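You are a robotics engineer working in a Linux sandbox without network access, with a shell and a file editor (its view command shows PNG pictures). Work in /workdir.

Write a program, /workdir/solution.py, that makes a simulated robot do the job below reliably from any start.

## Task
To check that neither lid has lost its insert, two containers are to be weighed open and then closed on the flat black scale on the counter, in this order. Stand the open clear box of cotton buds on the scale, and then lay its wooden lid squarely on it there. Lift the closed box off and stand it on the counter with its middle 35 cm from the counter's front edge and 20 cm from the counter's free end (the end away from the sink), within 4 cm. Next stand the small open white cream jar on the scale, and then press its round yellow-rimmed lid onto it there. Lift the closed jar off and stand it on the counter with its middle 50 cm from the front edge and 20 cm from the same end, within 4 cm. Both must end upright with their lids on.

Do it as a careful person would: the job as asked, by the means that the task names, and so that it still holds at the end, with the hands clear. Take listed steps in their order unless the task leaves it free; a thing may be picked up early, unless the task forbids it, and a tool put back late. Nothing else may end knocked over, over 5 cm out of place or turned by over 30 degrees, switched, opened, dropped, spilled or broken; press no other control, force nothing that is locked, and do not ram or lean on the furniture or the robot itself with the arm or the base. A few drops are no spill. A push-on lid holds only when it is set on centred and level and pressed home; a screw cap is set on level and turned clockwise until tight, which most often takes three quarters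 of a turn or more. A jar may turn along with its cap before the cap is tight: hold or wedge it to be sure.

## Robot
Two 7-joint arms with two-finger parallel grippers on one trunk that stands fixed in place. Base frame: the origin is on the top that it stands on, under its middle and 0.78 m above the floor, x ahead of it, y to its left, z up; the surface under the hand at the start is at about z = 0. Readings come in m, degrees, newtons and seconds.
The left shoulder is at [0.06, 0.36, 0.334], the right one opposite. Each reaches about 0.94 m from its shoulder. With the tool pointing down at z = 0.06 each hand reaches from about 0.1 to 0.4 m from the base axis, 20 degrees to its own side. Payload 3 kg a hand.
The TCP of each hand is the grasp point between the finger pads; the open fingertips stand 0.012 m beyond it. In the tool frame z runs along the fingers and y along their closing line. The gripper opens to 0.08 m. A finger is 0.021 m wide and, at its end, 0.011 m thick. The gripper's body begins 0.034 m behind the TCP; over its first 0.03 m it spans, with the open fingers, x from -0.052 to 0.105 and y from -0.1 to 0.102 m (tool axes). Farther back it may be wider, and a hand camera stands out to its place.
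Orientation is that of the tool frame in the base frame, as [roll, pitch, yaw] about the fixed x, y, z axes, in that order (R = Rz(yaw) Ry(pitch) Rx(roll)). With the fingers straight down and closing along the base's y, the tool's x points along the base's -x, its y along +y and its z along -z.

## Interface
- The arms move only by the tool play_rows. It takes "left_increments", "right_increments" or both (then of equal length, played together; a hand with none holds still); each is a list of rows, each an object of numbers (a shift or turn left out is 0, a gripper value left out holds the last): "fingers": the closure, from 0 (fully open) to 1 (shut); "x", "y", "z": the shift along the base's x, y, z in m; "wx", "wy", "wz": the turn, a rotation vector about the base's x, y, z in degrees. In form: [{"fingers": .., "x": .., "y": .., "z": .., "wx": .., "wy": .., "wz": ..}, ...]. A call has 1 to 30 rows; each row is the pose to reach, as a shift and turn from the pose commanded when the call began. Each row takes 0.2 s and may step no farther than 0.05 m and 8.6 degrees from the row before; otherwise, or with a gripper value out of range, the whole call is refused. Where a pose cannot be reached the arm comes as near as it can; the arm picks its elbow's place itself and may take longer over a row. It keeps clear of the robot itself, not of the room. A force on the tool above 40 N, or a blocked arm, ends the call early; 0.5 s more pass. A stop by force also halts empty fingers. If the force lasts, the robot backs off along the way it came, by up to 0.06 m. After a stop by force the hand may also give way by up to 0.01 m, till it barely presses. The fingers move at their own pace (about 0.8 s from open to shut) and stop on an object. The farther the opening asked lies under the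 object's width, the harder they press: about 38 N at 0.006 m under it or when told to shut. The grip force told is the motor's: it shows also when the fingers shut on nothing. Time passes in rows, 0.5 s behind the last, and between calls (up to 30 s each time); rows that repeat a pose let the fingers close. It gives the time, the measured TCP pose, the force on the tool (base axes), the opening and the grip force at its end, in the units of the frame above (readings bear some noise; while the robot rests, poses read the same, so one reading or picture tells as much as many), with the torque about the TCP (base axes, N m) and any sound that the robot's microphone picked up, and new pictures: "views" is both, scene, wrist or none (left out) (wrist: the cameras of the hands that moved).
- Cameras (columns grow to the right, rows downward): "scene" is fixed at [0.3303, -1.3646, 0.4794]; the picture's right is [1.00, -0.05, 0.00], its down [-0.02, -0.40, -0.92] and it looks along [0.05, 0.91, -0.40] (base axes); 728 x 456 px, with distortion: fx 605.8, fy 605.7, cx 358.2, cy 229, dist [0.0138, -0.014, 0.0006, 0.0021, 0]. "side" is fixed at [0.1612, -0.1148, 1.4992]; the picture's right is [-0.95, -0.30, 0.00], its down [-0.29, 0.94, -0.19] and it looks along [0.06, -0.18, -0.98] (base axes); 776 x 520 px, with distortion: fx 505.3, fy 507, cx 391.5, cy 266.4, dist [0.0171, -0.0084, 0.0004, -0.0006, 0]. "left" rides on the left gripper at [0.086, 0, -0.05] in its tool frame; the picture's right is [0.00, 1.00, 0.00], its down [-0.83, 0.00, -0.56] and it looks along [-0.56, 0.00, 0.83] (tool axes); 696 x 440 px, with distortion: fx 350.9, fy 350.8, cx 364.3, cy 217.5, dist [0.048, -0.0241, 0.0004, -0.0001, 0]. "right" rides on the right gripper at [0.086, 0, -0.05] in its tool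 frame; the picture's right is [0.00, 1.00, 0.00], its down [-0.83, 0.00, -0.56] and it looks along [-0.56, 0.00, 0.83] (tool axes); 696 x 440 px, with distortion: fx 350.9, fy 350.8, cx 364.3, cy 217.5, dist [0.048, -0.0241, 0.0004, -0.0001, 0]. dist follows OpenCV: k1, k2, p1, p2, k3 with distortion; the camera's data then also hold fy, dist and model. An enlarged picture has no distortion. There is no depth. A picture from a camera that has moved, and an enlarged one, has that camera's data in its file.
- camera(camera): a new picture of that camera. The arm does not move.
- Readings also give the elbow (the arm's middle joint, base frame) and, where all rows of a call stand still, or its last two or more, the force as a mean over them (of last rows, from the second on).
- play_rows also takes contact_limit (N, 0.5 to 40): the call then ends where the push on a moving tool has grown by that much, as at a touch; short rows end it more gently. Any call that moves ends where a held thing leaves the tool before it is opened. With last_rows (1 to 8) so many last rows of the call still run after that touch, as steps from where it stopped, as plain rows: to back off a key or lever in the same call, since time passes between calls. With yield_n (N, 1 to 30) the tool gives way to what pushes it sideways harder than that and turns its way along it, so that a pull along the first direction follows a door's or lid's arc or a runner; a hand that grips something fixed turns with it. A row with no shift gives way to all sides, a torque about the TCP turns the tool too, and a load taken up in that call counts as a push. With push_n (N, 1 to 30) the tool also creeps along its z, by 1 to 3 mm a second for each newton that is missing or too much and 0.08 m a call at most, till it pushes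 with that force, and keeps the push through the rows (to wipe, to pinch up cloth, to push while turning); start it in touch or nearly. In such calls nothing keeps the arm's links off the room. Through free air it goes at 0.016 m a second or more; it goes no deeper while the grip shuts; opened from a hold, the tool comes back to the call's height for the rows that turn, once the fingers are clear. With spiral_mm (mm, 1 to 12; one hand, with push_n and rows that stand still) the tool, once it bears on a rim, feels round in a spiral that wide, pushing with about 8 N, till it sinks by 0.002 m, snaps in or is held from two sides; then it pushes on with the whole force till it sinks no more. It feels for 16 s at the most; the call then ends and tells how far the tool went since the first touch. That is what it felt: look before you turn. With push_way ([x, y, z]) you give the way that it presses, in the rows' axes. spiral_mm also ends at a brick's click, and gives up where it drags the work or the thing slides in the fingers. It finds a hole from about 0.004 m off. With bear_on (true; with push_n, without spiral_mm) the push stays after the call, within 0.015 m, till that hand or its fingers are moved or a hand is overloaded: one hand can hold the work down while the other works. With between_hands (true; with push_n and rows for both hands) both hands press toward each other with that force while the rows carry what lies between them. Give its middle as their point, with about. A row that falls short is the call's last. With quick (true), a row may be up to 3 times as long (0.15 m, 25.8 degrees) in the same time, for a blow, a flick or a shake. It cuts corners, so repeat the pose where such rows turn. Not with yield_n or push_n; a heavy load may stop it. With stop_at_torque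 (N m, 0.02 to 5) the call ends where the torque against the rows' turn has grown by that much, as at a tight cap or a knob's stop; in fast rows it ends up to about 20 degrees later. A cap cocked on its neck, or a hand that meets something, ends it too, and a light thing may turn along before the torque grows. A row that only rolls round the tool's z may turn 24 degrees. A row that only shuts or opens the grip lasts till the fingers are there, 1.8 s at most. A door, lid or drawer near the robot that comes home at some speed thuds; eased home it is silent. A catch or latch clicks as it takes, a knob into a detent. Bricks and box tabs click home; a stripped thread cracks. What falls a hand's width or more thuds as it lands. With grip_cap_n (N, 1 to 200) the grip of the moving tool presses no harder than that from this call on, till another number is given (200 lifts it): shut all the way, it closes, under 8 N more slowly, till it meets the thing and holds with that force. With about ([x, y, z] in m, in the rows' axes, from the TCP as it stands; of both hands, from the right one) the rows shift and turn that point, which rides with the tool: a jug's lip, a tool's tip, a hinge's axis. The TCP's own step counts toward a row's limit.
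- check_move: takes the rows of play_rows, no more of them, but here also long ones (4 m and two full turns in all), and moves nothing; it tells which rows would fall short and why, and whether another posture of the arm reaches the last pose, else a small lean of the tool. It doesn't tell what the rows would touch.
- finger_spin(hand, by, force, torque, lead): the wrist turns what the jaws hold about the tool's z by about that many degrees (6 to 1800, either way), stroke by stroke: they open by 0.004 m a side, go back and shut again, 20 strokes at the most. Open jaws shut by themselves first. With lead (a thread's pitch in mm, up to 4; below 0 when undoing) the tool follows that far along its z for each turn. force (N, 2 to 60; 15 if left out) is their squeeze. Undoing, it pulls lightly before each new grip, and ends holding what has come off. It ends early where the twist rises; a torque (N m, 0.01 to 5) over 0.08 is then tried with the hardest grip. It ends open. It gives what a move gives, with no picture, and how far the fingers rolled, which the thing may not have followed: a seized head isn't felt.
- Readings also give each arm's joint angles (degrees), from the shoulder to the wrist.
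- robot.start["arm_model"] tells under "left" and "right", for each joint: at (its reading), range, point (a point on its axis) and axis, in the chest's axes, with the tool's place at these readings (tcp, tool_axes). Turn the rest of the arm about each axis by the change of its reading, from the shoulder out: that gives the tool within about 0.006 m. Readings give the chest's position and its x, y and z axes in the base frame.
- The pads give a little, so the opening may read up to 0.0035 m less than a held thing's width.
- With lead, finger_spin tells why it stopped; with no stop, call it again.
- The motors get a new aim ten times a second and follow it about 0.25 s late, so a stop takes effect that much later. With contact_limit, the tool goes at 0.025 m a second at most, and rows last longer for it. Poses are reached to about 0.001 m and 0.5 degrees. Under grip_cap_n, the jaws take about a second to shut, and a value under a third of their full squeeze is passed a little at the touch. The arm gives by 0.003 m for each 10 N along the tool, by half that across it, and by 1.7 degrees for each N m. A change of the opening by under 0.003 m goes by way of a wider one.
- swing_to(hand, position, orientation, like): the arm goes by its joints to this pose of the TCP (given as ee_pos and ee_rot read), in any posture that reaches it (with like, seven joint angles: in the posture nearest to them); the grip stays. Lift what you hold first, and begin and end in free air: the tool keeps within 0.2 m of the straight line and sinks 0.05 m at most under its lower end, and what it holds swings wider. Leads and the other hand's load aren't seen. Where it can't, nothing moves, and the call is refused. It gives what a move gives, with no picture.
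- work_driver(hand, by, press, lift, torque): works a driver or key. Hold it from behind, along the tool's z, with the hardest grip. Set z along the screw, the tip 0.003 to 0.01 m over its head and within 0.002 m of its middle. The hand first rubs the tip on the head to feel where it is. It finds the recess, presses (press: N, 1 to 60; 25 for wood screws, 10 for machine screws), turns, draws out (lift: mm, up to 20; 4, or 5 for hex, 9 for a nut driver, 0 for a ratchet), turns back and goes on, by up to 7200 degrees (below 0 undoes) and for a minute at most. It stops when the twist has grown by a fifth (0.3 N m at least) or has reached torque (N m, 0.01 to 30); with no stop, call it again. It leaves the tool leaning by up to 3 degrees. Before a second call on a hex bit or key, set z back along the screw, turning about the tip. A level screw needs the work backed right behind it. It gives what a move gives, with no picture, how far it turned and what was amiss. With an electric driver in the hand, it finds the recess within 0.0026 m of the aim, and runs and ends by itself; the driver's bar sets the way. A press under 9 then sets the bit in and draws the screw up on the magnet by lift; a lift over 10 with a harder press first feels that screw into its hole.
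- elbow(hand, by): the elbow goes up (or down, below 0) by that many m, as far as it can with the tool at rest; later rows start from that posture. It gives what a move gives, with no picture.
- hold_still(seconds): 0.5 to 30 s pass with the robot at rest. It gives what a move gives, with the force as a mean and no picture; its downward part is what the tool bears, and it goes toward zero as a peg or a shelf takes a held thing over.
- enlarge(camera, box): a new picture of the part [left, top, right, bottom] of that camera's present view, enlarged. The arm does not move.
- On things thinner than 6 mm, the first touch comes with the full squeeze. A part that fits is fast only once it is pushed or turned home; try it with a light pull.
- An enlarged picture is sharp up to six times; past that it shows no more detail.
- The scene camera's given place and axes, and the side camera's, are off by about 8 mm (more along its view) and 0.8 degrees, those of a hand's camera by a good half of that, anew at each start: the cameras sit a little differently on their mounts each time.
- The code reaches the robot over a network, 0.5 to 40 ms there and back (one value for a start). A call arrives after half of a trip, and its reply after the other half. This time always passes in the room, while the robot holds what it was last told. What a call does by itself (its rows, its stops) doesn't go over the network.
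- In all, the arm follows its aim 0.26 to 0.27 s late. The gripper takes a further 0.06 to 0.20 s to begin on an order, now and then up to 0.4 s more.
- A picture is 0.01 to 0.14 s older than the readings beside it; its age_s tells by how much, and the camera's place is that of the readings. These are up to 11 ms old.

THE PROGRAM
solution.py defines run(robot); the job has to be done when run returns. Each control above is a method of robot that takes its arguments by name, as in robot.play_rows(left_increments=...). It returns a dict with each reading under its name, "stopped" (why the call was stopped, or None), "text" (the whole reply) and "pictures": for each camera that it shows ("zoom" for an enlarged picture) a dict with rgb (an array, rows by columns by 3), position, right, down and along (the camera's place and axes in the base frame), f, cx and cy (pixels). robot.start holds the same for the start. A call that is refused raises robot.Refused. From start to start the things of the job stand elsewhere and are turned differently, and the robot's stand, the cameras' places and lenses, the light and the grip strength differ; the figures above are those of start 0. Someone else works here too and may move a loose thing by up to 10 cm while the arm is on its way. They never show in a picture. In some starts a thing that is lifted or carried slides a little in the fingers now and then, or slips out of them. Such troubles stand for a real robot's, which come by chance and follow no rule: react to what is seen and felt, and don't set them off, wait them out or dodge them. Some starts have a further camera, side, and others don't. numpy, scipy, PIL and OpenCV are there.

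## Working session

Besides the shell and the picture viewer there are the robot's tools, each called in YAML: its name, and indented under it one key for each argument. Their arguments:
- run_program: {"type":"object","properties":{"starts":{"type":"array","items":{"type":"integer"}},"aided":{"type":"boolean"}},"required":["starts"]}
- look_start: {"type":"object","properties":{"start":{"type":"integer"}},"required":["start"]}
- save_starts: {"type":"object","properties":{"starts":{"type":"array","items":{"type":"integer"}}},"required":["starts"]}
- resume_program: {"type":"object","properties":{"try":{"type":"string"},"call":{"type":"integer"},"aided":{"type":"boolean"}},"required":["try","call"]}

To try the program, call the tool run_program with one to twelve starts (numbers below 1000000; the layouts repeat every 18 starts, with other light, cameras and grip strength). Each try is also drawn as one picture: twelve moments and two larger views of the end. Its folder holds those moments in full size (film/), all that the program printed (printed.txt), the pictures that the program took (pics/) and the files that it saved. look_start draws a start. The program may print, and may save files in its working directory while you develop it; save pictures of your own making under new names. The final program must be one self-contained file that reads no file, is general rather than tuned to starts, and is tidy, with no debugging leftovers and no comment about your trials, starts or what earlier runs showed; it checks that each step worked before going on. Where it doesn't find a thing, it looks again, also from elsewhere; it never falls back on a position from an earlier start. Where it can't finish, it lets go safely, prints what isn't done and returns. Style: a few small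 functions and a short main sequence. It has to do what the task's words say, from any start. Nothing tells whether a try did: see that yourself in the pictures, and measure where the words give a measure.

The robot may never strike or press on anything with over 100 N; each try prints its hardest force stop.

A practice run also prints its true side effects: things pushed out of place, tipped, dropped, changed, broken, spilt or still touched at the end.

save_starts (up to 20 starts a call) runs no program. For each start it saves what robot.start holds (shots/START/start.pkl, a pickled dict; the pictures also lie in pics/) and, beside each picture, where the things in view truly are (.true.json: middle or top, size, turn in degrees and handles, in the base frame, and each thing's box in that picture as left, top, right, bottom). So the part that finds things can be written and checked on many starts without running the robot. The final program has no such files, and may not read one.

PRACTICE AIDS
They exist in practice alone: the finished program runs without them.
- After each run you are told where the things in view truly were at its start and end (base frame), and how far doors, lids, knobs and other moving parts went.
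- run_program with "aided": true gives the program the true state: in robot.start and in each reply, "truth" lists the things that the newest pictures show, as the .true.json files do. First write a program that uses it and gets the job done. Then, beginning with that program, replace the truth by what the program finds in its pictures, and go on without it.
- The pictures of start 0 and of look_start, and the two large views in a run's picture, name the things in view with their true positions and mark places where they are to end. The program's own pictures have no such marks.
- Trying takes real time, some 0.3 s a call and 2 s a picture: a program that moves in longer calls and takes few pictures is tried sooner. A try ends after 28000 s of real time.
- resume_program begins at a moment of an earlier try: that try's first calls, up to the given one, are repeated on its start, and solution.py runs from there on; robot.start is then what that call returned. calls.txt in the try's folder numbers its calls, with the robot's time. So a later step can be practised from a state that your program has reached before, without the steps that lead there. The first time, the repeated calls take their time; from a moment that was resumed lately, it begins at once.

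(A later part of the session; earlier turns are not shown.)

```bash
cd /workdir; for s in 23 36; do echo == $s; grep -v 'check:' runs/010_start$s/log.txt | cut -c1-250; done
```

```text
== 23
[30|53s]   detect yellow lid 20 0.46 [ 0.506 -0.11   0.012  0.   ]
[30|53s] survey [-0.066 -0.503] wall 0.705 {'sca': [0.274, -0.044, 0.0, 0.0], 'box': [0.476, 0.158, 0.0, 0.0], 'woo': [0.536, 0.052, 0.0, 6.0], 'jar': [0.266, 0.178, 0.0, 0.0], 'yel': [0.508, -0.112, 0.0, 0.0]} [[-0.9, 4.7, 1.6], [-1.3, 1.8, 10.5]]
[30|53s] stand_on_scale box
[32|53s]   plan 2 ('left', array([0.4755, 0.1585, 0.022 , 0.    , 0.    ]), 'via', array([0., 0.]), 'lift', 0.042, array([0., 0.]), 'end', array([ 0.274, -0.044,  0.046,  0.   ,  0.   ]))
[33|79s]   detect box 1 1.11 [0.477 0.16  0.    0.   ]
[33|79s]   fit 1 box [ 0.4766  0.1597  0.     -0.4   ] share 0.83 err [ 1.6 -0.3  0. ] yaw -0.4 tilt 0
[35|83s]    play_rows left [0.477, 0.1569, 0.0218] F [-0.3, -0.6, 0.7] gap 0.08  []
[37|86s]   grip left 1 0.0695 30.0 [ 0.4767  0.16    0.022  -0.4    -0.    ]
[39|92s]    play_rows left [0.2739, -0.0455, 0.0462] F [-0.2, -0.3, 0.4] gap 0.0695 stopped in row 5 (left hand): the force on the tool changed by as much []
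[40|93s]    play_rows left [0.2743, -0.0447, 0.0462] F [-0.3, -0.8, 1.3] gap 0.0695 stopped in row 2 (left hand): the force on the tool changed by as much []
[41|94s]   grip left 0 0.0798 0.0 [ 0.2743 -0.0439  0.046   0.1     0.    ]
[42|95s]   detect box 1 1.24 [ 0.2725 -0.044   0.024   0.    ]
[42|95s]   fit 2 box [ 0.2742 -0.0438  0.024  -0.4   ] share 0.65 err [1.2 0.2 0. ] yaw -0.4 tilt 0
[43|97s]   grip left 0 0.0798 0.1 [ 0.2738 -0.0456  0.1213  0.1     0.    ]
[46|103s] put_lid_on box
[48|103s]   plan 5 ('left', array([   0.536,    0.052,    0.016, -174.   ,    0.   ]), 'via', array([0., 0.]), 'lift', 0.042, array([0., 0.]), 'end', array([   0.2492,   -0.0436,    0.2157, -180.4   ,    0.    ]))
[50|112s]   detect box 1 1.07 [ 0.2742 -0.0393  0.024   0.    ]
[50|112s]   fit 3 box [ 0.2727 -0.0435  0.024   1.1   ] share 0.56 err [-0.3  0.5  0. ] yaw 1.1 tilt 0
[51|117s]   detect wooden lid 1 0.85 [0.54  0.054 0.    0.   ]
[51|117s]   fit 4 wooden lid [ 0.5366  0.0539 -0.0003  2.4   ] share 0.99 err [-0.4 -0.1 -0.3] yaw -0.6 tilt 0
[51|117s]   fit 5 wooden lid [0.5369 0.0539 0.     2.4   ] share 0.90 err [-0.1 -0.1  0. ] yaw -0.6 tilt 0
[53|122s]    play_rows left [0.5374, 0.0546, 0.0167] F [0.4, 0.0, 0.4] gap 0.0798  []
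[55|125s]   grip left 1 0.0709 30.6 [   0.5372    0.0538    0.0157 -177.4997    0.1   ]
[56|129s]   fit 6 wooden lid [   0.2484   -0.044     0.2006 -180.6   ] share 0.73 err [ 0.4 -0.  -0.4] yaw -0.6 tilt 0
[56|129s]   fit 7 wooden lid [   0.2486   -0.044     0.2009 -180.5   ] share 0.74 err [ 0.6 -0.  -0.1] yaw -0.5 tilt 0
[56|129s]   detect box 1 0.93 [ 0.2742 -0.051   0.024   0.    ]
[56|129s]   fit 8 box [ 0.2651 -0.0428  0.024  -0.4   ] share 0.63 err [-7.9  1.2  0. ] yaw -0.4 tilt 0
[59|135s]    play_rows left [0.2732, -0.0438, 0.0805] F [-1.5, 0.2, 0.6] gap 0.0709 stopped in row 4 (left hand): the force on the tool changed by as much []
[60|136s]    play_rows left [0.273, -0.0441, 0.0804] F [0.0, 0.1, -0.1] gap 0.0709 stopped in row 2 (left hand): the force on the tool changed by as much []
[63|139s]    play_rows left [0.2715, -0.0438, 0.0821] F [0.4, 0.6, 0.8] gap 0.0709 stopped in row 3 (left hand): the force on the tool changed by as much []
[64|140s]    play_rows left [0.2711, -0.0438, 0.0821] F [-0.9, 0.2, 0.3] gap 0.0709 stopped in row 2 (left hand): the force on the tool changed by as much []
[67|144s]    play_rows left [0.2749, -0.0442, 0.0795] F [0.3, 0.0, 0.0] gap 0.0709 stopped in row 4 (left hand): the force on the tool changed by as much []
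[68|145s]    play_rows left [0.2746, -0.0434, 0.0794] F [-0.2, -0.5, -0.3] gap 0.0709 stopped in row 2 (left hand): the force on the tool changed by as much []
[71|148s]    play_rows left [0.269, -0.0445, 0.0827] F [0.7, 0.5, 0.4] gap 0.0709 stopped in row 3 (left hand): the force on the tool changed by as much []
[72|149s]    play_rows left [0.2706, -0.0444, 0.0814] F [0.6, 1.0, 1.1] gap 0.0709 stopped in row 2 (left hand): the force on the tool changed by as much []
[73|150s]    play_rows left [0.2699, -0.0444, 0.0815] F [0.3, 0.4, 0.4] gap 0.0709 stopped in row 2 (left hand): the force on the tool changed by as much []
[76|154s]    play_rows left [0.2776, -0.0438, 0.0846] F [0.1, 0.4, -0.5] gap 0.0709 stopped in row 3 (left hand): the force on the tool changed by as much []
[77|155s]    play_rows left [0.2774, -0.0423, 0.0809] F [0.2, -1.2, -0.5] gap 0.0709 stopped in row 3 (left hand): the force on the tool changed by as much []
[78|156s]    play_rows left [0.2771, -0.0435, 0.0808] F [-0.7, -0.1, -0.1] gap 0.0709 stopped in row 2 (left hand): the force on the tool changed by as much []
[79|157s]    play_rows left [0.2771, -0.0436, 0.0807] F [0.2, -0.6, -0.5] gap 0.0709 stopped in row 2 (left hand): the force on the tool changed by as much []
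[79|157s] TROUBLE the wooden lid does not go on
[81|164s]    play_rows left [0.5373, 0.0537, 0.0205] F [-0.5, 0.2, -0.1] gap 0.0709 stopped in row 20 (left hand): the force on the tool changed by as muc []
[82|165s]    play_rows left [0.5371, 0.0533, 0.0183] F [-0.3, -0.8, 0.2] gap 0.0709 stopped in row 2 (left hand): the force on the tool changed by as much []
[83|166s]    play_rows left [0.5371, 0.0534, 0.0183] F [0.2, -0.9, -0.1] gap 0.0709 stopped in row 2 (left hand): the force on the tool changed by as much []
[84|167s]   grip left 0 0.0802 0.0 [   0.537     0.0535    0.0183 -177.3997    0.2   ]
[86|169s]   grip left 0 0.0802 0.1 [   0.5364    0.054     0.0924 -177.4002   -0.1   ]
[94|184s]   detect scale 2 0.66 [ 0.264 -0.044  0.     0.   ]
[116|223s]   detect yellow lid 20 0.46 [ 0.506 -0.11   0.012  0.   ]
[116|223s] survey [-0.066 -0.505] wall 0.705 {'sca': [0.274, -0.044, 0.0, 0.0], 'box': [0.273, -0.045, 0.024, 6.0], 'woo': [0.536, 0.052, 0.0, 6.0], 'jar': [0.266, 0.178, 0.0, 0.0], 'yel': [0.508, -0.112, 0.0, 0.0]} [[-0.9, 4.7, 1.6], [-1.3, 1.8, 10.
[116|223s] put_lid_on box
[118|223s]   plan 8 ('left', array([   0.536,    0.052,    0.016, -174.   ,    0.   ]), 'via', array([0., 0.]), 'lift', 0.042, array([0., 0.]), 'end', array([   0.2481,   -0.0471,    0.2157, -174.    ,    0.    ]))
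[120|262s]   detect box 1 1.16 [ 0.2745 -0.046   0.024   0.    ]
[120|262s]   fit 9 box [ 0.2746 -0.0456  0.024   1.2   ] share 0.69 err [ 0.6 -0.6  0. ] yaw 0.2 tilt 0
[121|267s]   detect wooden lid 1 0.85 [0.54  0.054 0.    0.   ]
[121|267s]   fit 10 wooden lid [ 0.5364  0.0532 -0.0001  2.2   ] share 1.00 err [-0.6 -0.8 -0.1] yaw -0.8 tilt 0
[121|267s]   fit 11 wooden lid [0.5365 0.0532 0.     2.2   ] share 1.00 err [-0.5 -0.8  0. ] yaw -0.8 tilt 0
[123|272s]    play_rows left [0.5358, 0.0541, 0.0149] F [0.5, -0.7, 0.0] gap 0.0802  []
[125|275s]   grip left 1 0.0706 30.1 [   0.5364    0.0528    0.0156 -178.1005    0.3   ]
[126|278s]    play_rows left [0.361, -0.0326, 0.1628] F [-1.0, -1.5, 1.5] gap 0.0071 stopped in row 12 (left hand): the held thing left the tool; the comma ['heard: thud']
[126|278s] TROUBLE the left hand did not arrive: stopped in row 12 (left hand): the held thing left the tool; the commanded pose is now the measured one
[126|278s] CRASH Traceback (most recent call last):
  File "solution.py", line 858, in run
    try: _run(_Robot(robot))
         ~~~~^^^^^^^^^^^^^^^
  File "solution.py", line 781, in run
    job.next_step(todo[0])
    ~~~~~~~~~~~~~^^^^^^^^^
  File "solution.py", line 742, in next_step
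    self.put_lid_on(pair)
    ~~~~~~~~~~~~~~~^^^^^^
  File "solution.py", line 838, in g
    r = f(self, *a, **k)
  File "solution.py", line 693, in put_lid_on
    picture = arm.picture(*carry)
  File "solution.py", line 366, in picture
    return Picture(self.shoot(*path), self.white, self.shift)
                   ~~~~~~~~~~^^^^^^^
  File "solution.py", line 362, in shoot
    self.go(*path, views="wrist")
    ~~~~~~~^^^^^^^^^^^^^^^^^^^^^^
  File "solution.py", line 346, in go
    raise Trouble(f"the {self.name} hand did not arrive: {stopped or 'out of reach'}")
          ~~~~~~~^^^^^^^^^^^^^^^^^^^^^^^^^^^^^^^^^^^^^^^^^^^^^^^^^^^^^^^^^^^^^^^^^^^^^
  File "solution.py", line 852, in _tr
    if _S['tr'] > _MAXT: raise RuntimeError('too many troubles')
                         ^^^^^^^^^^^^^^^^^^^^^^^^^^^^^^^^^^^^^^^
RuntimeError: too many troubles

[126|278s] end
== 36
[23|43s] survey [-0.064 -1.05 ] wall 0.705 {'sca': [0.276, -0.592, 0.0, 0.0], 'box': [0.473, -0.378, 0.0, 6.0], 'woo': [0.624, -0.608, 0.0, -54.0], 'jar': [0.138, -0.138, 0.0, 0.0], 'yel': [0.51, -0.66, 0.0, 0.0]} [None, [6.0, 2.0, -2.6]]
[23|43s] stand_on_scale box
[25|43s]   plan 2 ('right', array([ 0.473, -0.378,  0.022,  6.   ,  0.   ]), 'via', array([0., 0.]), 'lift', 0.042, array([0., 0.]), 'end', array([ 0.276, -0.592,  0.046, 60.   ,  0.   ]))
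[26|64s]   detect box 1 1.14 [ 0.473  -0.3765  0.      6.    ]
[26|64s]   fit 1 box [ 0.4723 -0.3759  0.      5.8   ] share 0.85 err [0.3 0.1 0. ] yaw -0.2 tilt 0
[28|68s]    play_rows right [0.4709, -0.3785, 0.0256] F [-0.4, -0.2, 0.1] gap 0.0801  []
[30|71s]   grip right 1 0.0694 31.7 [ 0.4721 -0.3755  0.021   5.3997 -0.2   ]
[32|77s]    play_rows right [0.2748, -0.5911, 0.0451] F [0.2, 0.2, -0.9] gap 0.0694 stopped in row 6 (right hand): the force on the tool changed by as muc []
[33|78s]    play_rows right [0.2749, -0.5911, 0.0451] F [0.2, -0.6, 1.1] gap 0.0694 stopped in row 1 (right hand): the force on the tool changed by as muc []
[34|79s]   grip right 0 0.0802 0.2 [ 0.275  -0.5912  0.0452 60.4     0.1   ]
[35|80s]   detect box 1 1.19 [ 0.273  -0.5905  0.024  60.    ]
[35|80s]   fit 2 box [ 0.2742 -0.5898  0.024  60.8   ] share 0.64 err [-0.8  1.2  0. ] yaw -0.2 tilt 0
[36|82s]   grip right 0 0.0802 0.0 [ 0.2768 -0.5909  0.1204 60.3    -0.    ]
[39|89s] put_lid_on box
[39|89s]   plan 3 None
[39|89s] drag wooden lid
[41|95s]   detect wooden lid 1 0.92 [  0.624  -0.606   0.    -54.   ]
[41|95s]   fit 3 wooden lid [  0.6257  -0.6088  -0.0003 -57.    ] share 1.00 err [ 0.7 -0.8 -0.3] yaw 0.0 tilt 0
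[41|95s]   fit 4 wooden lid [  0.6256  -0.6086   0.     -56.9   ] share 1.00 err [ 0.6 -0.6  0. ] yaw 0.1 tilt 0
[42|98s]   grip right 1 0.0 23.8 [  0.6045  -0.5944   0.0972 -30.1     15.1   ]
[44|101s]    play_rows right [0.6198, -0.6032, 0.0252] F [-0.8, 0.0, 1.1] gap 0.0 stopped in row 4 (right hand): the force on the tool changed by as muc []
[45|102s]    play_rows right [0.6188, -0.6029, 0.0254] F [-0.4, 1.0, 1.7] gap 0.0 stopped in row 2 (right hand): the force on the tool changed by as muc []
[46|103s]    play_rows right [0.6188, -0.6028, 0.0254] F [0.0, -0.2, 0.0] gap 0.0 stopped in row 2 (right hand): the force on the tool changed by as muc []
[47|107s]    play_rows right [0.5457, -0.5396, 0.0252] F [3.0, -2.2, 9.3] gap 0.0  []
[49|110s]   grip right 0 0.08 0.0 [  0.5277  -0.53     0.0917 -29.9748  14.6   ]
[50|111s]   detect wooden lid 1 0.93 [  0.5574  -0.5497   0.     -54.    ]
[50|111s]   fit 5 wooden lid [  0.5594  -0.551   -0.0007 -55.1   ] share 1.00 err [ 0.4 -1.  -0.7] yaw -0.1 tilt 0
[50|111s]   fit 6 wooden lid [  0.5588  -0.5506   0.     -55.1   ] share 1.00 err [-0.2 -0.6  0. ] yaw -0.1 tilt 0
[52|114s]   grip right 0 0.08 0.0 [  0.514   -0.5201   0.1638 -29.9748  14.6   ]
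[55|120s] put_lid_on box
[57|120s]   plan 7 ('right', array([  0.5588,  -0.5506,   0.016 , 124.9   ,   0.    ]), 'via', array([0., 0.]), 'lift', 0.042, array([0., 0.]), 'end', array([ 0.2864, -0.568 ,  0.2157, 60.8   ,  0.    ]))
[58|125s]   detect box 1 1.18 [ 0.2757 -0.5913  0.024  60.    ]
[58|125s]   fit 7 box [ 0.2751 -0.5904  0.024  61.3   ] share 0.66 err [0.1 0.6 0. ] yaw 0.3 tilt 0
[59|132s]   detect wooden lid 1 0.96 [  0.5588  -0.5506   0.     -54.    ]
[59|132s]   fit 8 wooden lid [  0.5577  -0.5492  -0.0001 -55.    ] share 1.00 err [-1.3  0.8 -0.1] yaw 0.0 tilt 0
[59|132s]   fit 9 wooden lid [  0.5578  -0.5493   0.     -55.    ] share 0.97 err [-1.2  0.7  0. ] yaw 0.0 tilt 0
[61|137s]    play_rows right [0.5593, -0.5497, 0.0146] F [-0.1, -0.6, -0.9] gap 0.08  []
[63|139s]   grip right 1 0.0708 32.2 [  0.558   -0.5492   0.0148 125.101    0.3   ]
[64|144s]   fit 10 wooden lid [ 0.2848 -0.5669  0.2023 61.2002] share 0.72 err [-0.2  1.1  0.3] yaw 0.2 tilt 0
[64|144s]   fit 11 wooden lid [ 0.2848 -0.5668  0.2022 61.2002] share 0.72 err [-0.2  1.2  0.2] yaw 0.2 tilt 0
[64|144s]   detect box 1 1.14 [ 0.2766 -0.5919  0.024  60.    ]
[64|144s]   fit 12 box [ 0.2762 -0.5909  0.024  61.    ] share 0.57 err [1.2 0.1 0. ] yaw 0.0 tilt 0
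[67|149s]    play_rows right [0.2733, -0.591, 0.0746] F [0.5, 0.4, -0.9] gap 0.0708 stopped in row 4 (right hand): the force on the tool changed by as muc []
[68|150s]    play_rows right [0.2751, -0.5906, 0.0731] F [0.2, 1.2, -0.3] gap 0.0708 stopped in row 2 (right hand): the force on the tool changed by as muc []
[69|151s]    play_rows right [0.2755, -0.591, 0.072] F [0.4, -0.1, 0.3] gap 0.0708 stopped in row 2 (right hand): the force on the tool changed by as muc []
[70|152s]    play_rows right [0.2774, -0.5927, 0.0706] F [-3.0, 1.0, 16.3] gap 0.0708 stopped in row 2 (right hand): the force on the tool changed by as muc []
[73|157s]    play_rows right [0.2796, -0.593, 0.0753] F [0.8, 0.7, 2.8] gap 0.0708 stopped in row 4 (right hand): the force on the tool passed its limit  ['stops so far: 1, the hardest at 44 N']
[74|158s]    play_rows right [0.2796, -0.5913, 0.0753] F [0.2, 0.1, 3.7] gap 0.0708 stopped in row 3 (right hand): the force on the tool changed by as muc ['stops so far: 1, the hardest at 44 N']
[75|159s]    play_rows right [0.28, -0.5915, 0.0756] F [-0.2, 0.6, 2.3] gap 0.0708 stopped in row 2 (right hand): the force on the tool changed by as muc ['stops so far: 1, the hardest at 44 N']
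[76|160s]    play_rows right [0.2797, -0.5915, 0.0758] F [-0.6, 0.2, 4.9] gap 0.08  ['stops so far: 1, the hardest at 44 N']
[76|160s]   grip right 0 0.08 0.1 [ 0.2797 -0.5915  0.0758 61.2    -0.1   ]
[77|163s]    play_rows right [0.2788, -0.5894, 0.1496] F [0.3, 0.0, 0.2] gap 0.0801  ['stops so far: 1, the hardest at 44 N']
[77|163s]   detect wooden lid 1 0.85 [ 0.2811 -0.5924  0.0597 60.    ]
[77|163s]   fit 13 wooden lid [ 0.2811 -0.5922  0.0644 61.4   ] share 1.00 err [-0.9  0.8  0.4] yaw 0.4 tilt 0
[77|163s]   fit 14 wooden lid [ 0.2835 -0.5915  0.0597 61.6   ] share 0.54 err [ 1.5  1.5 -4.3] yaw 0.6 tilt 0
[78|165s]    play_rows right [0.2789, -0.5895, 0.1497] F [0.4, -0.2, -0.2] gap 0.0801  ['stops so far: 1, the hardest at 44 N']
[78|165s]   grip right 0 0.0801 0.0 [ 0.2789 -0.5895  0.1497 61.0995 -0.1   ]
[80|169s]    play_rows right [0.3293, -0.3819, 0.4804] F [0.1, -0.2, 0.5] gap 0.0801  ['stops so far: 1, the hardest at 44 N']
[81|175s]    swing_to right [0.3301, -0.3802, 0.4794] F [-0.4, -0.5, 0.2] gap 0.0801  ['stops so far: 1, the hardest at 44 N']
[81|175s] set_aside box
[83|175s]   plan 10 ('right', array([   0.2642,   -0.6271,    0.0425, -118.4   ,  -50.    ]), 'via', array([0., 0.]), 'lift', 0.02, array([0., 0.]), 'end', array([   0.2574,   -0.8786,    0.0185, -135.    ,  -50.    ]))
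[84|183s]    play_rows right [0.2459, -0.6597, 0.0995] F [-0.8, 0.2, -0.2] gap 0.0801  ['stops so far: 1, the hardest at 44 N']
< truncated lines 154-174 >
...rdest at 44 N']
[101|216s]    play_rows right [0.3606, -0.5933, 0.46] F [-0.4, -0.8, -0.5] gap 0.0798  ['stops so far: 1, the hardest at 44 N']
[102|217s]    play_rows right [0.3602, -0.4715, 0.4622] F [0.2, -0.6, 0.2] gap 0.0798  ['stops so far: 1, the hardest at 44 N']
[103|219s]    play_rows right [0.3643, -0.354, 0.454] F [-0.2, -0.5, 0.9] gap 0.0798  ['stops so far: 1, the hardest at 44 N']
[104|221s]    play_rows right [0.3562, -0.2311, 0.4619] F [-0.4, 1.1, -0.5] gap 0.0798  ['stops so far: 1, the hardest at 44 N']
[105|222s]    play_rows right [0.362, -0.1135, 0.4611] F [1.1, 0.0, 0.8] gap 0.0798  ['stops so far: 1, the hardest at 44 N']
[106|224s]    play_rows right [0.4617, -0.1102, 0.4589] F [0.1, -0.8, 0.7] gap 0.0798  ['stops so far: 1, the hardest at 44 N']
[107|226s]    play_rows right [0.4575, -0.2325, 0.4593] F [-0.6, -0.4, -0.3] gap 0.0798  ['stops so far: 1, the hardest at 44 N']
[108|228s]    play_rows right [0.4597, -0.3497, 0.4643] F [-1.0, 0.4, -0.8] gap 0.0798  ['stops so far: 1, the hardest at 44 N']
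[109|229s]    play_rows right [0.4587, -0.4741, 0.4554] F [0.5, 0.6, -0.4] gap 0.0798  ['stops so far: 1, the hardest at 44 N']
[110|231s]    play_rows right [0.4621, -0.5922, 0.4576] F [-0.4, 0.2, 0.6] gap 0.0798  ['stops so far: 1, the hardest at 44 N']
[111|232s]    play_rows right [0.4605, -0.711, 0.4587] F [-0.4, 0.5, -0.6] gap 0.0798  ['stops so far: 1, the hardest at 44 N']
[112|234s]    play_rows right [0.4602, -0.8337, 0.4625] F [-0.6, 0.0, -0.3] gap 0.0798  ['stops so far: 1, the hardest at 44 N']
[113|238s]    play_rows right [0.33, -0.38, 0.481] F [1.0, -1.3, -0.1] gap 0.0798  ['stops so far: 1, the hardest at 44 N']
[113|238s]   detect box 14 0.46 [-0.0595 -0.0615  0.012  84.    ]
[113|238s] survey [-0.064 -1.05 ] wall 0.705 {'sca': [0.276, -0.588, 0.0, 0.0], 'box': None, 'woo': [0.304, -0.57, 0.06, -84.0], 'jar': [0.138, -0.138, 0.0, 0.0], 'yel': [0.51, -0.66, 0.0, 0.0]} [None, [6.0, 2.0, -2.6]]
[113|238s] set_aside box
[115|238s]   plan 13 ('right', array([  0.3082,  -0.6103,   0.0425, -84.    , -50.    ]), 'via', array([0., 0.]), 'lift', 0.02, array([0., 0.]), 'end', array([   0.2574,   -0.8786,    0.0185, -135.    ,  -50.    ]))
[116|273s]    play_rows right [0.3092, -0.6472, 0.1012] F [-0.2, 0.2, -0.8] gap 0.0798  ['stops so far: 1, the hardest at 44 N']
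[116|273s]   detect wooden lid 1 0.90 [  0.304   -0.572    0.0597 -90.    ]
[116|273s]   fit 17 wooden lid [  0.3024  -0.5706   0.0596 -89.6   ] share 1.00 err [-0.6 -0.6 -0.4] yaw 0.4 tilt 0
[116|273s]   fit 18 wooden lid [  0.3024  -0.5706   0.0597 -89.6   ] share 1.00 err [-0.6 -0.6 -0.3] yaw 0.4 tilt 0
[117|276s]    play_rows right [0.3053, -0.6291, 0.0809] F [-0.5, 0.3, 0.3] gap 0.0798  ['stops so far: 1, the hardest at 44 N']
[118|278s]    play_rows right [0.3034, -0.6123, 0.043] F [0.1, 0.5, -0.2] gap 0.0798  ['stops so far: 1, the hardest at 44 N']
[119|279s]    play_rows right [0.3018, -0.6112, 0.0424] F [0.6, 0.6, 0.5] gap 0.0798  ['stops so far: 1, the hardest at 44 N']
[120|281s]    play_rows right [0.3019, -0.6113, 0.0424] F [-1.0, 0.6, -0.6] gap 0.0695  ['stops so far: 1, the hardest at 44 N']
[120|281s]   grip right 1 0.0695 32.1 [  0.3019  -0.6113   0.0424 -89.9    -49.8   ]
[121|285s]    play_rows right [0.2578, -0.8812, 0.0626] F [-1.2, -0.7, -0.7] gap 0.0695  ['stops so far: 1, the hardest at 44 N']
[122|288s]    play_rows right [0.2577, -0.8768, 0.0184] F [0.0, 0.7, -0.1] gap 0.0695 stopped in row 11 (right hand): the force on the tool changed by as mu ['stops so far: 1, the hardest at 44 N']
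[123|289s]    play_rows right [0.2575, -0.877, 0.0184] F [-0.6, -0.1, 0.9] gap 0.0695 stopped in row 2 (right hand): the force on the tool changed by as muc ['stops so far: 1, the hardest at 44 N']
[124|290s]    play_rows right [0.2575, -0.877, 0.0183] F [0.3, -0.4, -0.4] gap 0.0797  ['stops so far: 1, the hardest at 44 N']
[124|290s]   grip right 0 0.0797 0.1 [   0.2575   -0.877     0.0183 -134.9     -50.1   ]
[125|291s]    play_rows right [0.2282, -0.904, 0.0747] F [0.9, -0.5, 0.3] gap 0.0797  ['stops so far: 1, the hardest at 44 N']
[125|291s]   detect wooden lid 1 0.94 [ 0.286  -0.848   0.0357 42.    ]
[125|291s]   fit 19 wooden lid [ 0.286  -0.8466  0.035  44.4   ] share 1.00 err [-1.  -0.6 -1. ] yaw 0.4 tilt 0
[125|291s]   fit 20 wooden lid [ 0.2858 -0.8469  0.0357 44.4   ] share 1.00 err [-1.2 -0.9 -0.3] yaw 0.4 tilt 0
[126|295s]    play_rows right [0.2006, -0.9298, 0.1336] F [-1.0, -0.1, 0.1] gap 0.0797  ['stops so far: 1, the hardest at 44 N']
[127|296s]    play_rows right [0.2007, -0.9298, 0.1334] F [1.0, -0.4, 0.2] gap 0.0797  ['stops so far: 1, the hardest at 44 N']
[127|296s]   grip right 0 0.0797 0.1 [   0.2007   -0.9298    0.1334 -134.9     -50.1   ]
[129|303s]    play_rows right [0.3334, -0.3832, 0.4805] F [0.7, -0.5, -0.9] gap 0.0797  ['stops so far: 1, the hardest at 44 N']
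[130|304s]    swing_to right [0.3299, -0.3799, 0.4805] F [0.6, 0.1, -0.6] gap 0.0797  ['stops so far: 1, the hardest at 44 N']
[130|304s] stand_on_scale jar
[132|304s]   plan 16 ('right', array([  0.138,  -0.138,   0.036,   0.   , -35.   ]), 'via', array([0., 0.]), 'lift', 0.042, array([0., 0.]), 'end', array([  0.276,  -0.588,   0.06 ,  15.   , -35.   ]))
[133|309s]    play_rows right [0.1687, -0.1369, 0.1047] F [0.0, 0.1, 0.5] gap 0.0797  ['stops so far: 1, the hardest at 44 N']
[133|309s]   detect jar 1 0.76 [ 0.138 -0.136  0.     0.   ]
[133|309s]   fit 21 cream [ 0.1384 -0.136   0.      0.    ] share 1.00 err [0.4 0.  0. ] yaw 85.0 tilt 0
[134|310s]    play_rows right [0.1511, -0.1372, 0.0768] F [0.5, 0.3, -0.2] gap 0.0797  ['stops so far: 1, the hardest at 44 N']
[135|313s]    play_rows right [0.1382, -0.1356, 0.0343] F [0.5, 0.5, 0.8] gap 0.0797  ['stops so far: 1, the hardest at 44 N']
[136|314s]    play_rows right [0.1383, -0.1357, 0.0362] F [-0.5, 0.7, 0.0] gap 0.0797  ['stops so far: 1, the hardest at 44 N']
[137|316s]    play_rows right [0.1383, -0.1357, 0.0361] F [0.3, -0.1, -0.2] gap 0.0629  ['stops so far: 1, the hardest at 44 N']
[137|316s]   grip right 1 0.0629 32.3 [  0.1383  -0.1357   0.0361  -0.4    -35.    ]
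[138|322s]    play_rows right [0.2744, -0.5907, 0.0784] F [-0.3, 0.0, -1.8] gap 0.0629  ['stops so far: 1, the hardest at 44 N']
[139|323s]    play_rows right [0.2776, -0.588, 0.0602] F [0.0, -0.7, 0.0] gap 0.0629 stopped in row 6 (right hand): the force on the tool changed by as muc ['stops so far: 1, the hardest at 44 N']
[140|324s]    play_rows right [0.2768, -0.5887, 0.06] F [-0.2, 0.2, 1.2] gap 0.0629 stopped in row 2 (right hand): the force on the tool changed by as muc ['stops so far: 1, the hardest at 44 N']
[141|325s]    play_rows right [0.2769, -0.5882, 0.06] F [0.1, -0.1, 0.8] gap 0.0629 stopped in row 2 (right hand): the force on the tool changed by as muc ['stops so far: 1, the hardest at 44 N']
[142|326s]    play_rows right [0.2764, -0.5872, 0.06] F [0.1, 0.0, 0.2] gap 0.0796  ['stops so far: 1, the hardest at 44 N']
[142|326s]   grip right 0 0.0796 0.1 [  0.2764  -0.5872   0.06    15.     -34.8   ]
[143|328s]    play_rows right [0.305, -0.5781, 0.1275] F [-0.6, -0.1, -0.2] gap 0.0796  ['stops so far: 1, the hardest at 44 N']
[143|328s]   detect jar 1 0.84 [ 0.276 -0.588  0.024  0.   ]
[143|328s]   fit 22 jar [ 0.2764 -0.5872  0.024   0.    ] share 1.00 err [ 0.4 -0.2  0. ] yaw 70.0 tilt 0
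[144|329s]    play_rows right [0.305, -0.5781, 0.1274] F [-1.2, -1.0, -0.7] gap 0.0796  ['stops so far: 1, the hardest at 44 N']
[144|329s]   grip right 0 0.0796 0.0 [  0.305   -0.5781   0.1274  14.7275 -35.1004]
[146|333s]    play_rows right [0.3288, -0.38, 0.4765] F [0.1, 0.1, 0.6] gap 0.0796  ['stops so far: 1, the hardest at 44 N']
[147|334s]    swing_to right [0.3298, -0.38, 0.4803] F [0.2, 0.7, 0.7] gap 0.0796  ['stops so far: 1, the hardest at 44 N']
[147|334s] put_lid_on jar
[149|334s]   plan 19 ('right', array([  0.51  ,  -0.66  ,   0.0145, -30.    ,   0.    ]), 'via', array([0., 0.]), 'lift', 0.042, array([0., 0.]), 'end', array([  0.2981,  -0.5997,   0.2225, -30.    ,   0.    ]))
[150|338s]    play_rows right [0.2736, -0.586, 0.1246] F [0.0, 0.9, 0.5] gap 0.0796  ['stops so far: 1, the hardest at 44 N']
[150|338s]   detect jar 1 0.74 [ 0.2764 -0.5892  0.024   0.    ]
[150|338s]   fit 23 jar [ 0.2771 -0.588   0.024   0.    ] share 0.75 err [ 1.1 -1.   0. ] yaw 70.0 tilt 0
[151|344s]    play_rows right [0.5127, -0.6603, 0.0872] F [-0.4, 1.3, 0.3] gap 0.0796  ['stops so far: 1, the hardest at 44 N']
[151|344s]   detect yellow lid 1 0.89 [ 0.508 -0.66   0.     0.   ]
[151|344s]   fit 24 yellow lid [ 0.5129 -0.6621 -0.0044  0.    ] share 0.94 err [ 2.9 -2.1 -4.4] yaw 0.0 tilt 0
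[151|344s]   fit 25 yellow lid [ 0.5114 -0.6605  0.      0.    ] share 0.26 err [ 1.4 -0.5  0. ] yaw 0.0 tilt 0
[152|345s]    play_rows right [0.5118, -0.6609, 0.0617] F [-0.1, 0.0, -0.3] gap 0.0796  ['stops so far: 1, the hardest at 44 N']
[153|348s]    play_rows right [0.513, -0.6618, 0.0161] F [-0.5, -0.8, -0.6] gap 0.0796  ['stops so far: 1, the hardest at 44 N']
[154|349s]    play_rows right [0.5106, -0.6599, 0.0148] F [1.1, -0.4, -0.2] gap 0.0796  ['stops so far: 1, the hardest at 44 N']
[155|350s]    play_rows right [0.5105, -0.6599, 0.0145] F [-0.6, 0.2, -0.3] gap 0.07  ['stops so far: 1, the hardest at 44 N']
[155|350s]   grip right 1 0.07 32.0 [  0.5105  -0.6599   0.0145 -30.      -0.    ]
[156|353s]    play_rows right [0.2978, -0.6012, 0.2218] F [0.8, 0.1, 0.2] gap 0.07  ['stops so far: 1, the hardest at 44 N']
[156|353s]   fit 26 yellow lid [  0.2998  -0.6026   0.2053 -30.    ] share 1.00 err [ 2.8 -1.6 -1.7] yaw -30.0 tilt 0
[156|353s]   detect jar 1 0.88 [ 0.2751 -0.588   0.024   0.    ]
[156|353s]   fit 27 jar [ 0.2767 -0.588   0.024   0.    ] share 0.97 err [ 0.7 -1.   0. ] yaw 70.0 tilt 0
[157|356s]    play_rows right [0.2739, -0.5856, 0.0985] F [0.6, 0.0, -0.4] gap 0.0699  ['stops so far: 1, the hardest at 44 N']
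[158|357s]    play_rows right [0.2762, -0.5865, 0.0962] F [0.2, -0.3, -0.1] gap 0.0699  ['stops so far: 1, the hardest at 44 N']
[159|358s]    play_rows right [0.2755, -0.5867, 0.0814] F [-0.1, -0.1, 1.0] gap 0.0699 stopped in row 4 (right hand): the force on the tool changed by as muc ['heard: snap', 'stops so far: 1, the hardest at 44 N']
[160|359s]    play_rows right [0.2757, -0.5866, 0.0813] F [0.0, 0.8, 0.2] gap 0.0699 stopped in row 1 (right hand): the force on the tool changed by as muc ['stops so far: 1, the hardest at 44 N']
[161|361s]    play_rows right [0.2773, -0.5861, 0.0964] F [0.8, 0.4, -2.5] gap 0.0699  ['stops so far: 1, the hardest at 44 N']
[162|362s]    play_rows right [0.2765, -0.5874, 0.0959] F [-0.1, -0.6, -1.9] gap 0.0699  ['stops so far: 1, the hardest at 44 N']
[163|363s]    play_rows right [0.2773, -0.5888, 0.0815] F [0.2, -0.4, -0.6] gap 0.0699 stopped in row 4 (right hand): the force on the tool changed by as muc ['stops so far: 1, the hardest at 44 N']
[164|365s]    play_rows right [0.2772, -0.5885, 0.0815] F [-1.1, 0.4, -0.5] gap 0.0699 stopped in row 2 (right hand): the force on the tool changed by as muc ['stops so far: 1, the hardest at 44 N']
[165|366s]    play_rows right [0.272, -0.5857, 0.097] F [-0.1, -0.4, -1.5] gap 0.0699  ['stops so far: 1, the hardest at 44 N']
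[166|367s]    play_rows right [0.2732, -0.5851, 0.0963] F [0.8, 0.3, -1.9] gap 0.0699  ['stops so far: 1, the hardest at 44 N']
[167|369s]    play_rows right [0.2741, -0.5853, 0.0814] F [-0.2, -0.2, -1.8] gap 0.0699 stopped in row 4 (right hand): the force on the tool changed by as muc ['stops so far: 1, the hardest at 44 N']
[168|370s]    play_rows right [0.2742, -0.5864, 0.0816] F [-0.5, 0.5, 3.3] gap 0.0699 stopped in row 1 (right hand): the force on the tool changed by as muc ['stops so far: 1, the hardest at 44 N']
[169|371s]    play_rows right [0.2736, -0.5851, 0.0815] F [-0.7, 0.9, -0.4] gap 0.0699 stopped in row 2 (right hand): the force on the tool changed by as muc ['stops so far: 1, the hardest at 44 N']
[170|372s]    play_rows right [0.274, -0.5855, 0.0815] F [0.8, -0.2, -1.6] gap 0.0699 stopped in row 2 (right hand): the force on the tool changed by as muc ['stops so far: 1, the hardest at 44 N']
[171|373s]    play_rows right [0.2783, -0.5884, 0.0962] F [0.1, -0.1, -1.6] gap 0.0699  ['stops so far: 1, the hardest at 44 N']
[172|374s]    play_rows right [0.2794, -0.5886, 0.0972] F [-0.4, 0.2, -1.9] gap 0.0699  ['stops so far: 1, the hardest at 44 N']
[173|376s]    play_rows right [0.2768, -0.5892, 0.0815] F [0.2, 0.1, -0.3] gap 0.0699 stopped in row 5 (right hand): the force on the tool changed by as muc ['stops so far: 1, the hardest at 44 N']
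[174|378s]    play_rows right [0.2776, -0.5889, 0.0815] F [0.1, -0.2, -0.6] gap 0.0699 stopped in row 2 (right hand): the force on the tool changed by as muc ['stops so far: 1, the hardest at 44 N']
[175|379s]    play_rows right [0.2713, -0.5845, 0.0949] F [-0.7, 0.0, -1.3] gap 0.0699  ['stops so far: 1, the hardest at 44 N']
[176|380s]    play_rows right [0.2712, -0.5843, 0.0962] F [-0.5, -0.3, -0.9] gap 0.0699  ['stops so far: 1, the hardest at 44 N']
[177|382s]    play_rows right [0.2721, -0.5847, 0.0814] F [1.1, -0.1, 0.6] gap 0.0699 stopped in row 4 (right hand): the force on the tool changed by as muc ['stops so far: 1, the hardest at 44 N']
[178|382s]    play_rows right [0.2729, -0.5854, 0.0813] F [-0.5, -1.0, 1.1] gap 0.0699 stopped in row 1 (right hand): the force on the tool changed by as muc ['stops so far: 1, the hardest at 44 N']
[179|384s]    play_rows right [0.2717, -0.585, 0.0813] F [1.9, -0.4, 1.5] gap 0.0699 stopped in row 2 (right hand): the force on the tool changed by as muc ['stops so far: 1, the hardest at 44 N']
[180|385s]    play_rows right [0.272, -0.5852, 0.0813] F [0.6, 0.2, 2.5] gap 0.0699 stopped in row 1 (right hand): the force on the tool changed by as muc ['stops so far: 1, the hardest at 44 N']
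[180|385s] TROUBLE the yellow lid does not go on
[180|385s] CRASH Traceback (most recent call last):
  File "solution.py", line 858, in run
    try: _run(_Robot(robot))
         ~~~~^^^^^^^^^^^^^^^
  File "solution.py", line 781, in run
    job.next_step(todo[0])
    ~~~~~~~~~~~~~^^^^^^^^^
  File "solution.py", line 742, in next_step
    self.put_lid_on(pair)
    ~~~~~~~~~~~~~~~^^^^^^
  File "solution.py", line 838, in g
    r = f(self, *a, **k)
  File "solution.py", line 701, in put_lid_on
    self.seat(arm, pair, np.array([*(container[:3] + offset + [0, 0, pair.seat]), arm.pose[3] + turn, 0]))
    ~~~~~~~~~^^^^^^^^^^^^^^^^^^^^^^^^^^^^^^^^^^^^^^^^^^^^^^^^^^^^^^^^^^^^^^^^^^^^^^^^^^^^^^^^^^^^^^^^^^^^^
  File "solution.py", line 714, in seat
    raise Trouble(f"the {pair.lid} does not go on")
          ~~~~~~~^^^^^^^^^^^^^^^^^^^^^^^^^^^^^^^^^^
  File "solution.py", line 852, in _tr
    if _S['tr'] > _MAXT: raise RuntimeError('too many troubles')
                         ^^^^^^^^^^^^^^^^^^^^^^^^^^^^^^^^^^^^^^^
RuntimeError: too many troubles

[180|385s] end
```

```bash
cd /workdir; cat > sl.sh <<'EOF'
#!/bin/bash
# sl.sh run start [from-line]
grep -v 'check:' runs/$1_start$2/log.txt | grep -v '^ \|^Runtime\|^$' | sed -e "s/'stops so far[^']*'//; s/stopped in row \([0-9]*\) ([a-z]* hand): the force on the tool changed.*\[/T\1 [/; s/array(//g; s/  */ /g; s/play_rows/pr/; s/\[\]//" | grep -v 'grip [a-z]* 0 ' | cut -c1-${W:-200}
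EOF
chmod +x sl.sh; ./sl.sh 010 37 | tail -42; ./sl.sh 010 36 | sed -n '/set_aside box/,/TROUBLE/p' | head -20
```

```text
[52|123s] detect box 1 1.08 [0.2772 0.0073 0.024 0. ]
[52|123s] fit 3 box [ 0.2756 0.0073 0.024 -0.2 ] share 0.77 err [ 2.6 -0.7 0. ] yaw -0.2 tilt 0
[53|130s] detect wooden lid 1 0.96 [ 0.503 0.094 0. 72. ]
[53|130s] fit 4 wooden lid [ 0.501 0.092 -0.0015 72. ] share 1.00 err [ 1. 0. -1.5] yaw 0.0 tilt 0
[53|130s] fit 5 wooden lid [ 0.5012 0.0925 0. 72.2 ] share 0.80 err [1.2 0.5 0. ] yaw 0.2 tilt 0
[55|135s] pr left [0.5018, 0.0951, 0.0163] F [-0.2, -1.1, 0.4] gap 0.08 
[57|138s] grip left 1 0.071 25.3 [ 0.5006 0.0931 0.0161 -108.1 -0. ]
[58|142s] fit 6 wooden lid [ 0.2515 0.0046 0.197 -179.9 ] share 0.96 err [ 1.5 -1.4 -1. ] yaw 0.1 tilt 1
[58|142s] fit 7 wooden lid [ 0.2522 0.0047 0.1983 -180. ] share 0.36 err [ 2.2 -1.3 0.3] yaw -0.0 tilt 1
[58|142s] detect box 1 1.03 [0.2771 0.0073 0.024 0. ]
[58|142s] fit 8 box [ 0.2754 0.0076 0.024 -0.1 ] share 0.60 err [ 2.4 -0.4 0. ] yaw -0.1 tilt 0
[61|148s] pr left [0.2742, 0.0082, 0.0759] F [-0.9, -0.1, 1.1] gap 0.071 T4 
[62|149s] pr left [0.2743, 0.0081, 0.0759] F [0.1, -0.1, 0.8] gap 0.071 T2 
[64|151s] detect wooden lid 1 0.87 [0.2756 0.0073 0.0597 0. ]
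[64|151s] fit 9 wooden lid [0.2751 0.0071 0.0592 0. ] share 1.00 err [ 2.1 -0.9 -0.8] yaw 0.0 tilt 0
[64|151s] fit 10 wooden lid [0.2754 0.0071 0.0597 0. ] share 1.00 err [ 2.4 -0.9 -0.3] yaw 0.0 tilt 0
[69|165s] set_aside box
[71|165s] plan 8 ('right', [ 0.3159, 0.0071, 0.0425, 0. , -50. ]), 'via', [0., 0.]), 'lift', 0.02, [0., 0.]), 'end', [ 0.3136, -0.2786, 0.0185, -45. , -50. ]))
[72|170s] detect wooden lid 1 0.73 [0.2754 0.0091 0.0597 0. ]
[72|170s] fit 11 wooden lid [ 0.2743 0.0092 0.06 -0.6 ] share 1.00 err [1.3 1.2 0. ] yaw -0.6 tilt 0
[72|170s] fit 12 wooden lid [ 0.2742 0.0092 0.0597 -0.6 ] share 1.00 err [ 1.2 1.2 -0.3] yaw -0.6 tilt 0
[74|175s] pr right [0.3152, 0.009, 0.0456] F [-0.5, 0.0, 0.7] gap 0.0802 
[76|178s] grip right 1 0.0697 25.1 [ 0.3143 0.009 0.042 -0.3234 -50. ]
[78|185s] pr right [0.3147, -0.2779, 0.018] F [0.0, 0.3, -0.6] gap 0.0697 T11 
[79|186s] pr right [0.3148, -0.2781, 0.0179] F [-0.6, 0.0, -0.2] gap 0.0697 T2 
[81|188s] detect wooden lid 1 0.78 [ 0.287 -0.25 0.0357 -48. ]
[81|188s] fit 13 wooden lid [ 0.2859 -0.2497 0.0356 -45.2 ] share 1.00 err [ 0.9 0.3 -0.4] yaw -0.2 tilt 0
[81|188s] fit 14 wooden lid [ 0.286 -0.2497 0.0357 -45.3 ] share 1.00 err [ 1. 0.3 -0.3] yaw -0.3 tilt 0
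[86|200s] stand_on_scale jar
[156|200s] plan 79 ('right', [ 0.019, 0.18 , 0.036, 255. , -25. ]), 'via', [0.2, 0. ]), 'lift', 0.042, [0., 0.]), 'end', [ 0.275, 0.008, 0.06 , 165. , -25. ]))
[158|218s] detect jar 1 0.79 [0.017 0.178 0. 0. ]
[158|218s] fit 15 cream [0.0168 0.1791 0. 0. ] share 0.78 err [-0.2 -0.9 0. ] yaw -13.0 tilt 0
[160|223s] pr right [0.0189, 0.18, 0.0351] F [0.4, 0.0, 1.3] gap 0.0801 
[162|225s] grip right 1 0.0003 19.1 [ 0.0168 0.1799 0.0355 255. -25.3 ]
[162|225s] TROUBLE the jar is not in the fingers
[195|293s] detect box 20 0.42 [ 0.2755 -0.1335 0.012 0. ]
[195|293s] survey [-0.065 -0.45 ] wall 0.705 {'sca': [0.275, 0.008, 0.0, 0.0], 'box': None, 'woo': [0.285, -0.248, 0.036, -48.0], 'jar': [-0.019, 0.112, 0.0, 0.0], 'yel': [0.509, -0.06, 0.0, 0.0]} [[-
[195|293s] stand_on_scale jar
[195|293s] plan 81 None
[195|293s] TROUBLE no hand can bring the jar to the scale
[195|293s] CRASH Traceback (most recent call last):
[195|293s] end
[81|175s] set_aside box
[83|175s] plan 10 ('right', [ 0.2642, -0.6271, 0.0425, -118.4 , -50. ]), 'via', [0., 0.]), 'lift', 0.02, [0., 0.]), 'end', [ 0.2574, -0.8786, 0.0185, -135. , -50. ]))
[84|183s] pr right [0.2459, -0.6597, 0.0995] F [-0.8, 0.2, -0.2] gap 0.0801 
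[84|183s] detect wooden lid 1 0.90 [ 0.2815 -0.5915 0.0597 60. ]
[84|183s] fit 15 wooden lid [ 0.2805 -0.5937 0.0634 61.4 ] share 1.00 err [-1.5 -0.7 -0.6] yaw 0.4 tilt 0
[84|183s] fit 16 wooden lid [ 0.2798 -0.5925 0.0597 61. ] share 0.53 err [-2.2 0.5 -4.3] yaw 0.0 tilt 0
[85|187s] pr right [0.2504, -0.6445, 0.0814] F [-0.1, 1.0, -0.2] gap 0.0801 
[86|189s] pr right [0.2529, -0.6412, 0.0718] F [-0.5, -0.1, 0.3] gap 0.0801 T4 
[87|191s] pr right [0.2599, -0.6279, 0.0425] F [-0.2, -0.5, -0.7] gap 0.0801 
[88|192s] pr right [0.2598, -0.6279, 0.0425] F [0.1, 0.1, 1.2] gap 0.0801 
[89|194s] pr right [0.2598, -0.6279, 0.0424] F [0.0, -1.0, 0.3] gap 0.0001 
[89|194s] grip right 1 0.0001 25.2 [ 0.2598 -0.6279 0.0424 -119.0298 -50.0004]
[89|194s] TROUBLE the wooden lid is not in the fingers
[113|238s] set_aside box
[115|238s] plan 13 ('right', [ 0.3082, -0.6103, 0.0425, -84. , -50. ]), 'via', [0., 0.]), 'lift', 0.02, [0., 0.]), 'end', [ 0.2574, -0.8786, 0.0185, -135. , -50. ]))
[116|273s] pr right [0.3092, -0.6472, 0.1012] F [-0.2, 0.2, -0.8] gap 0.0798 
[116|273s] detect wooden lid 1 0.90 [ 0.304 -0.572 0.0597 -90. ]
[116|273s] fit 17 wooden lid [ 0.3024 -0.5706 0.0596 -89.6 ] share 1.00 err [-0.6 -0.6 -0.4] yaw 0.4 tilt 0
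[116|273s] fit 18 wooden lid [ 0.3024 -0.5706 0.0597 -89.6 ] share 1.00 err [-0.6 -0.6 -0.3] yaw 0.4 tilt 0
[117|276s] pr right [0.3053, -0.6291, 0.0809] F [-0.5, 0.3, 0.3] gap 0.0798 
```

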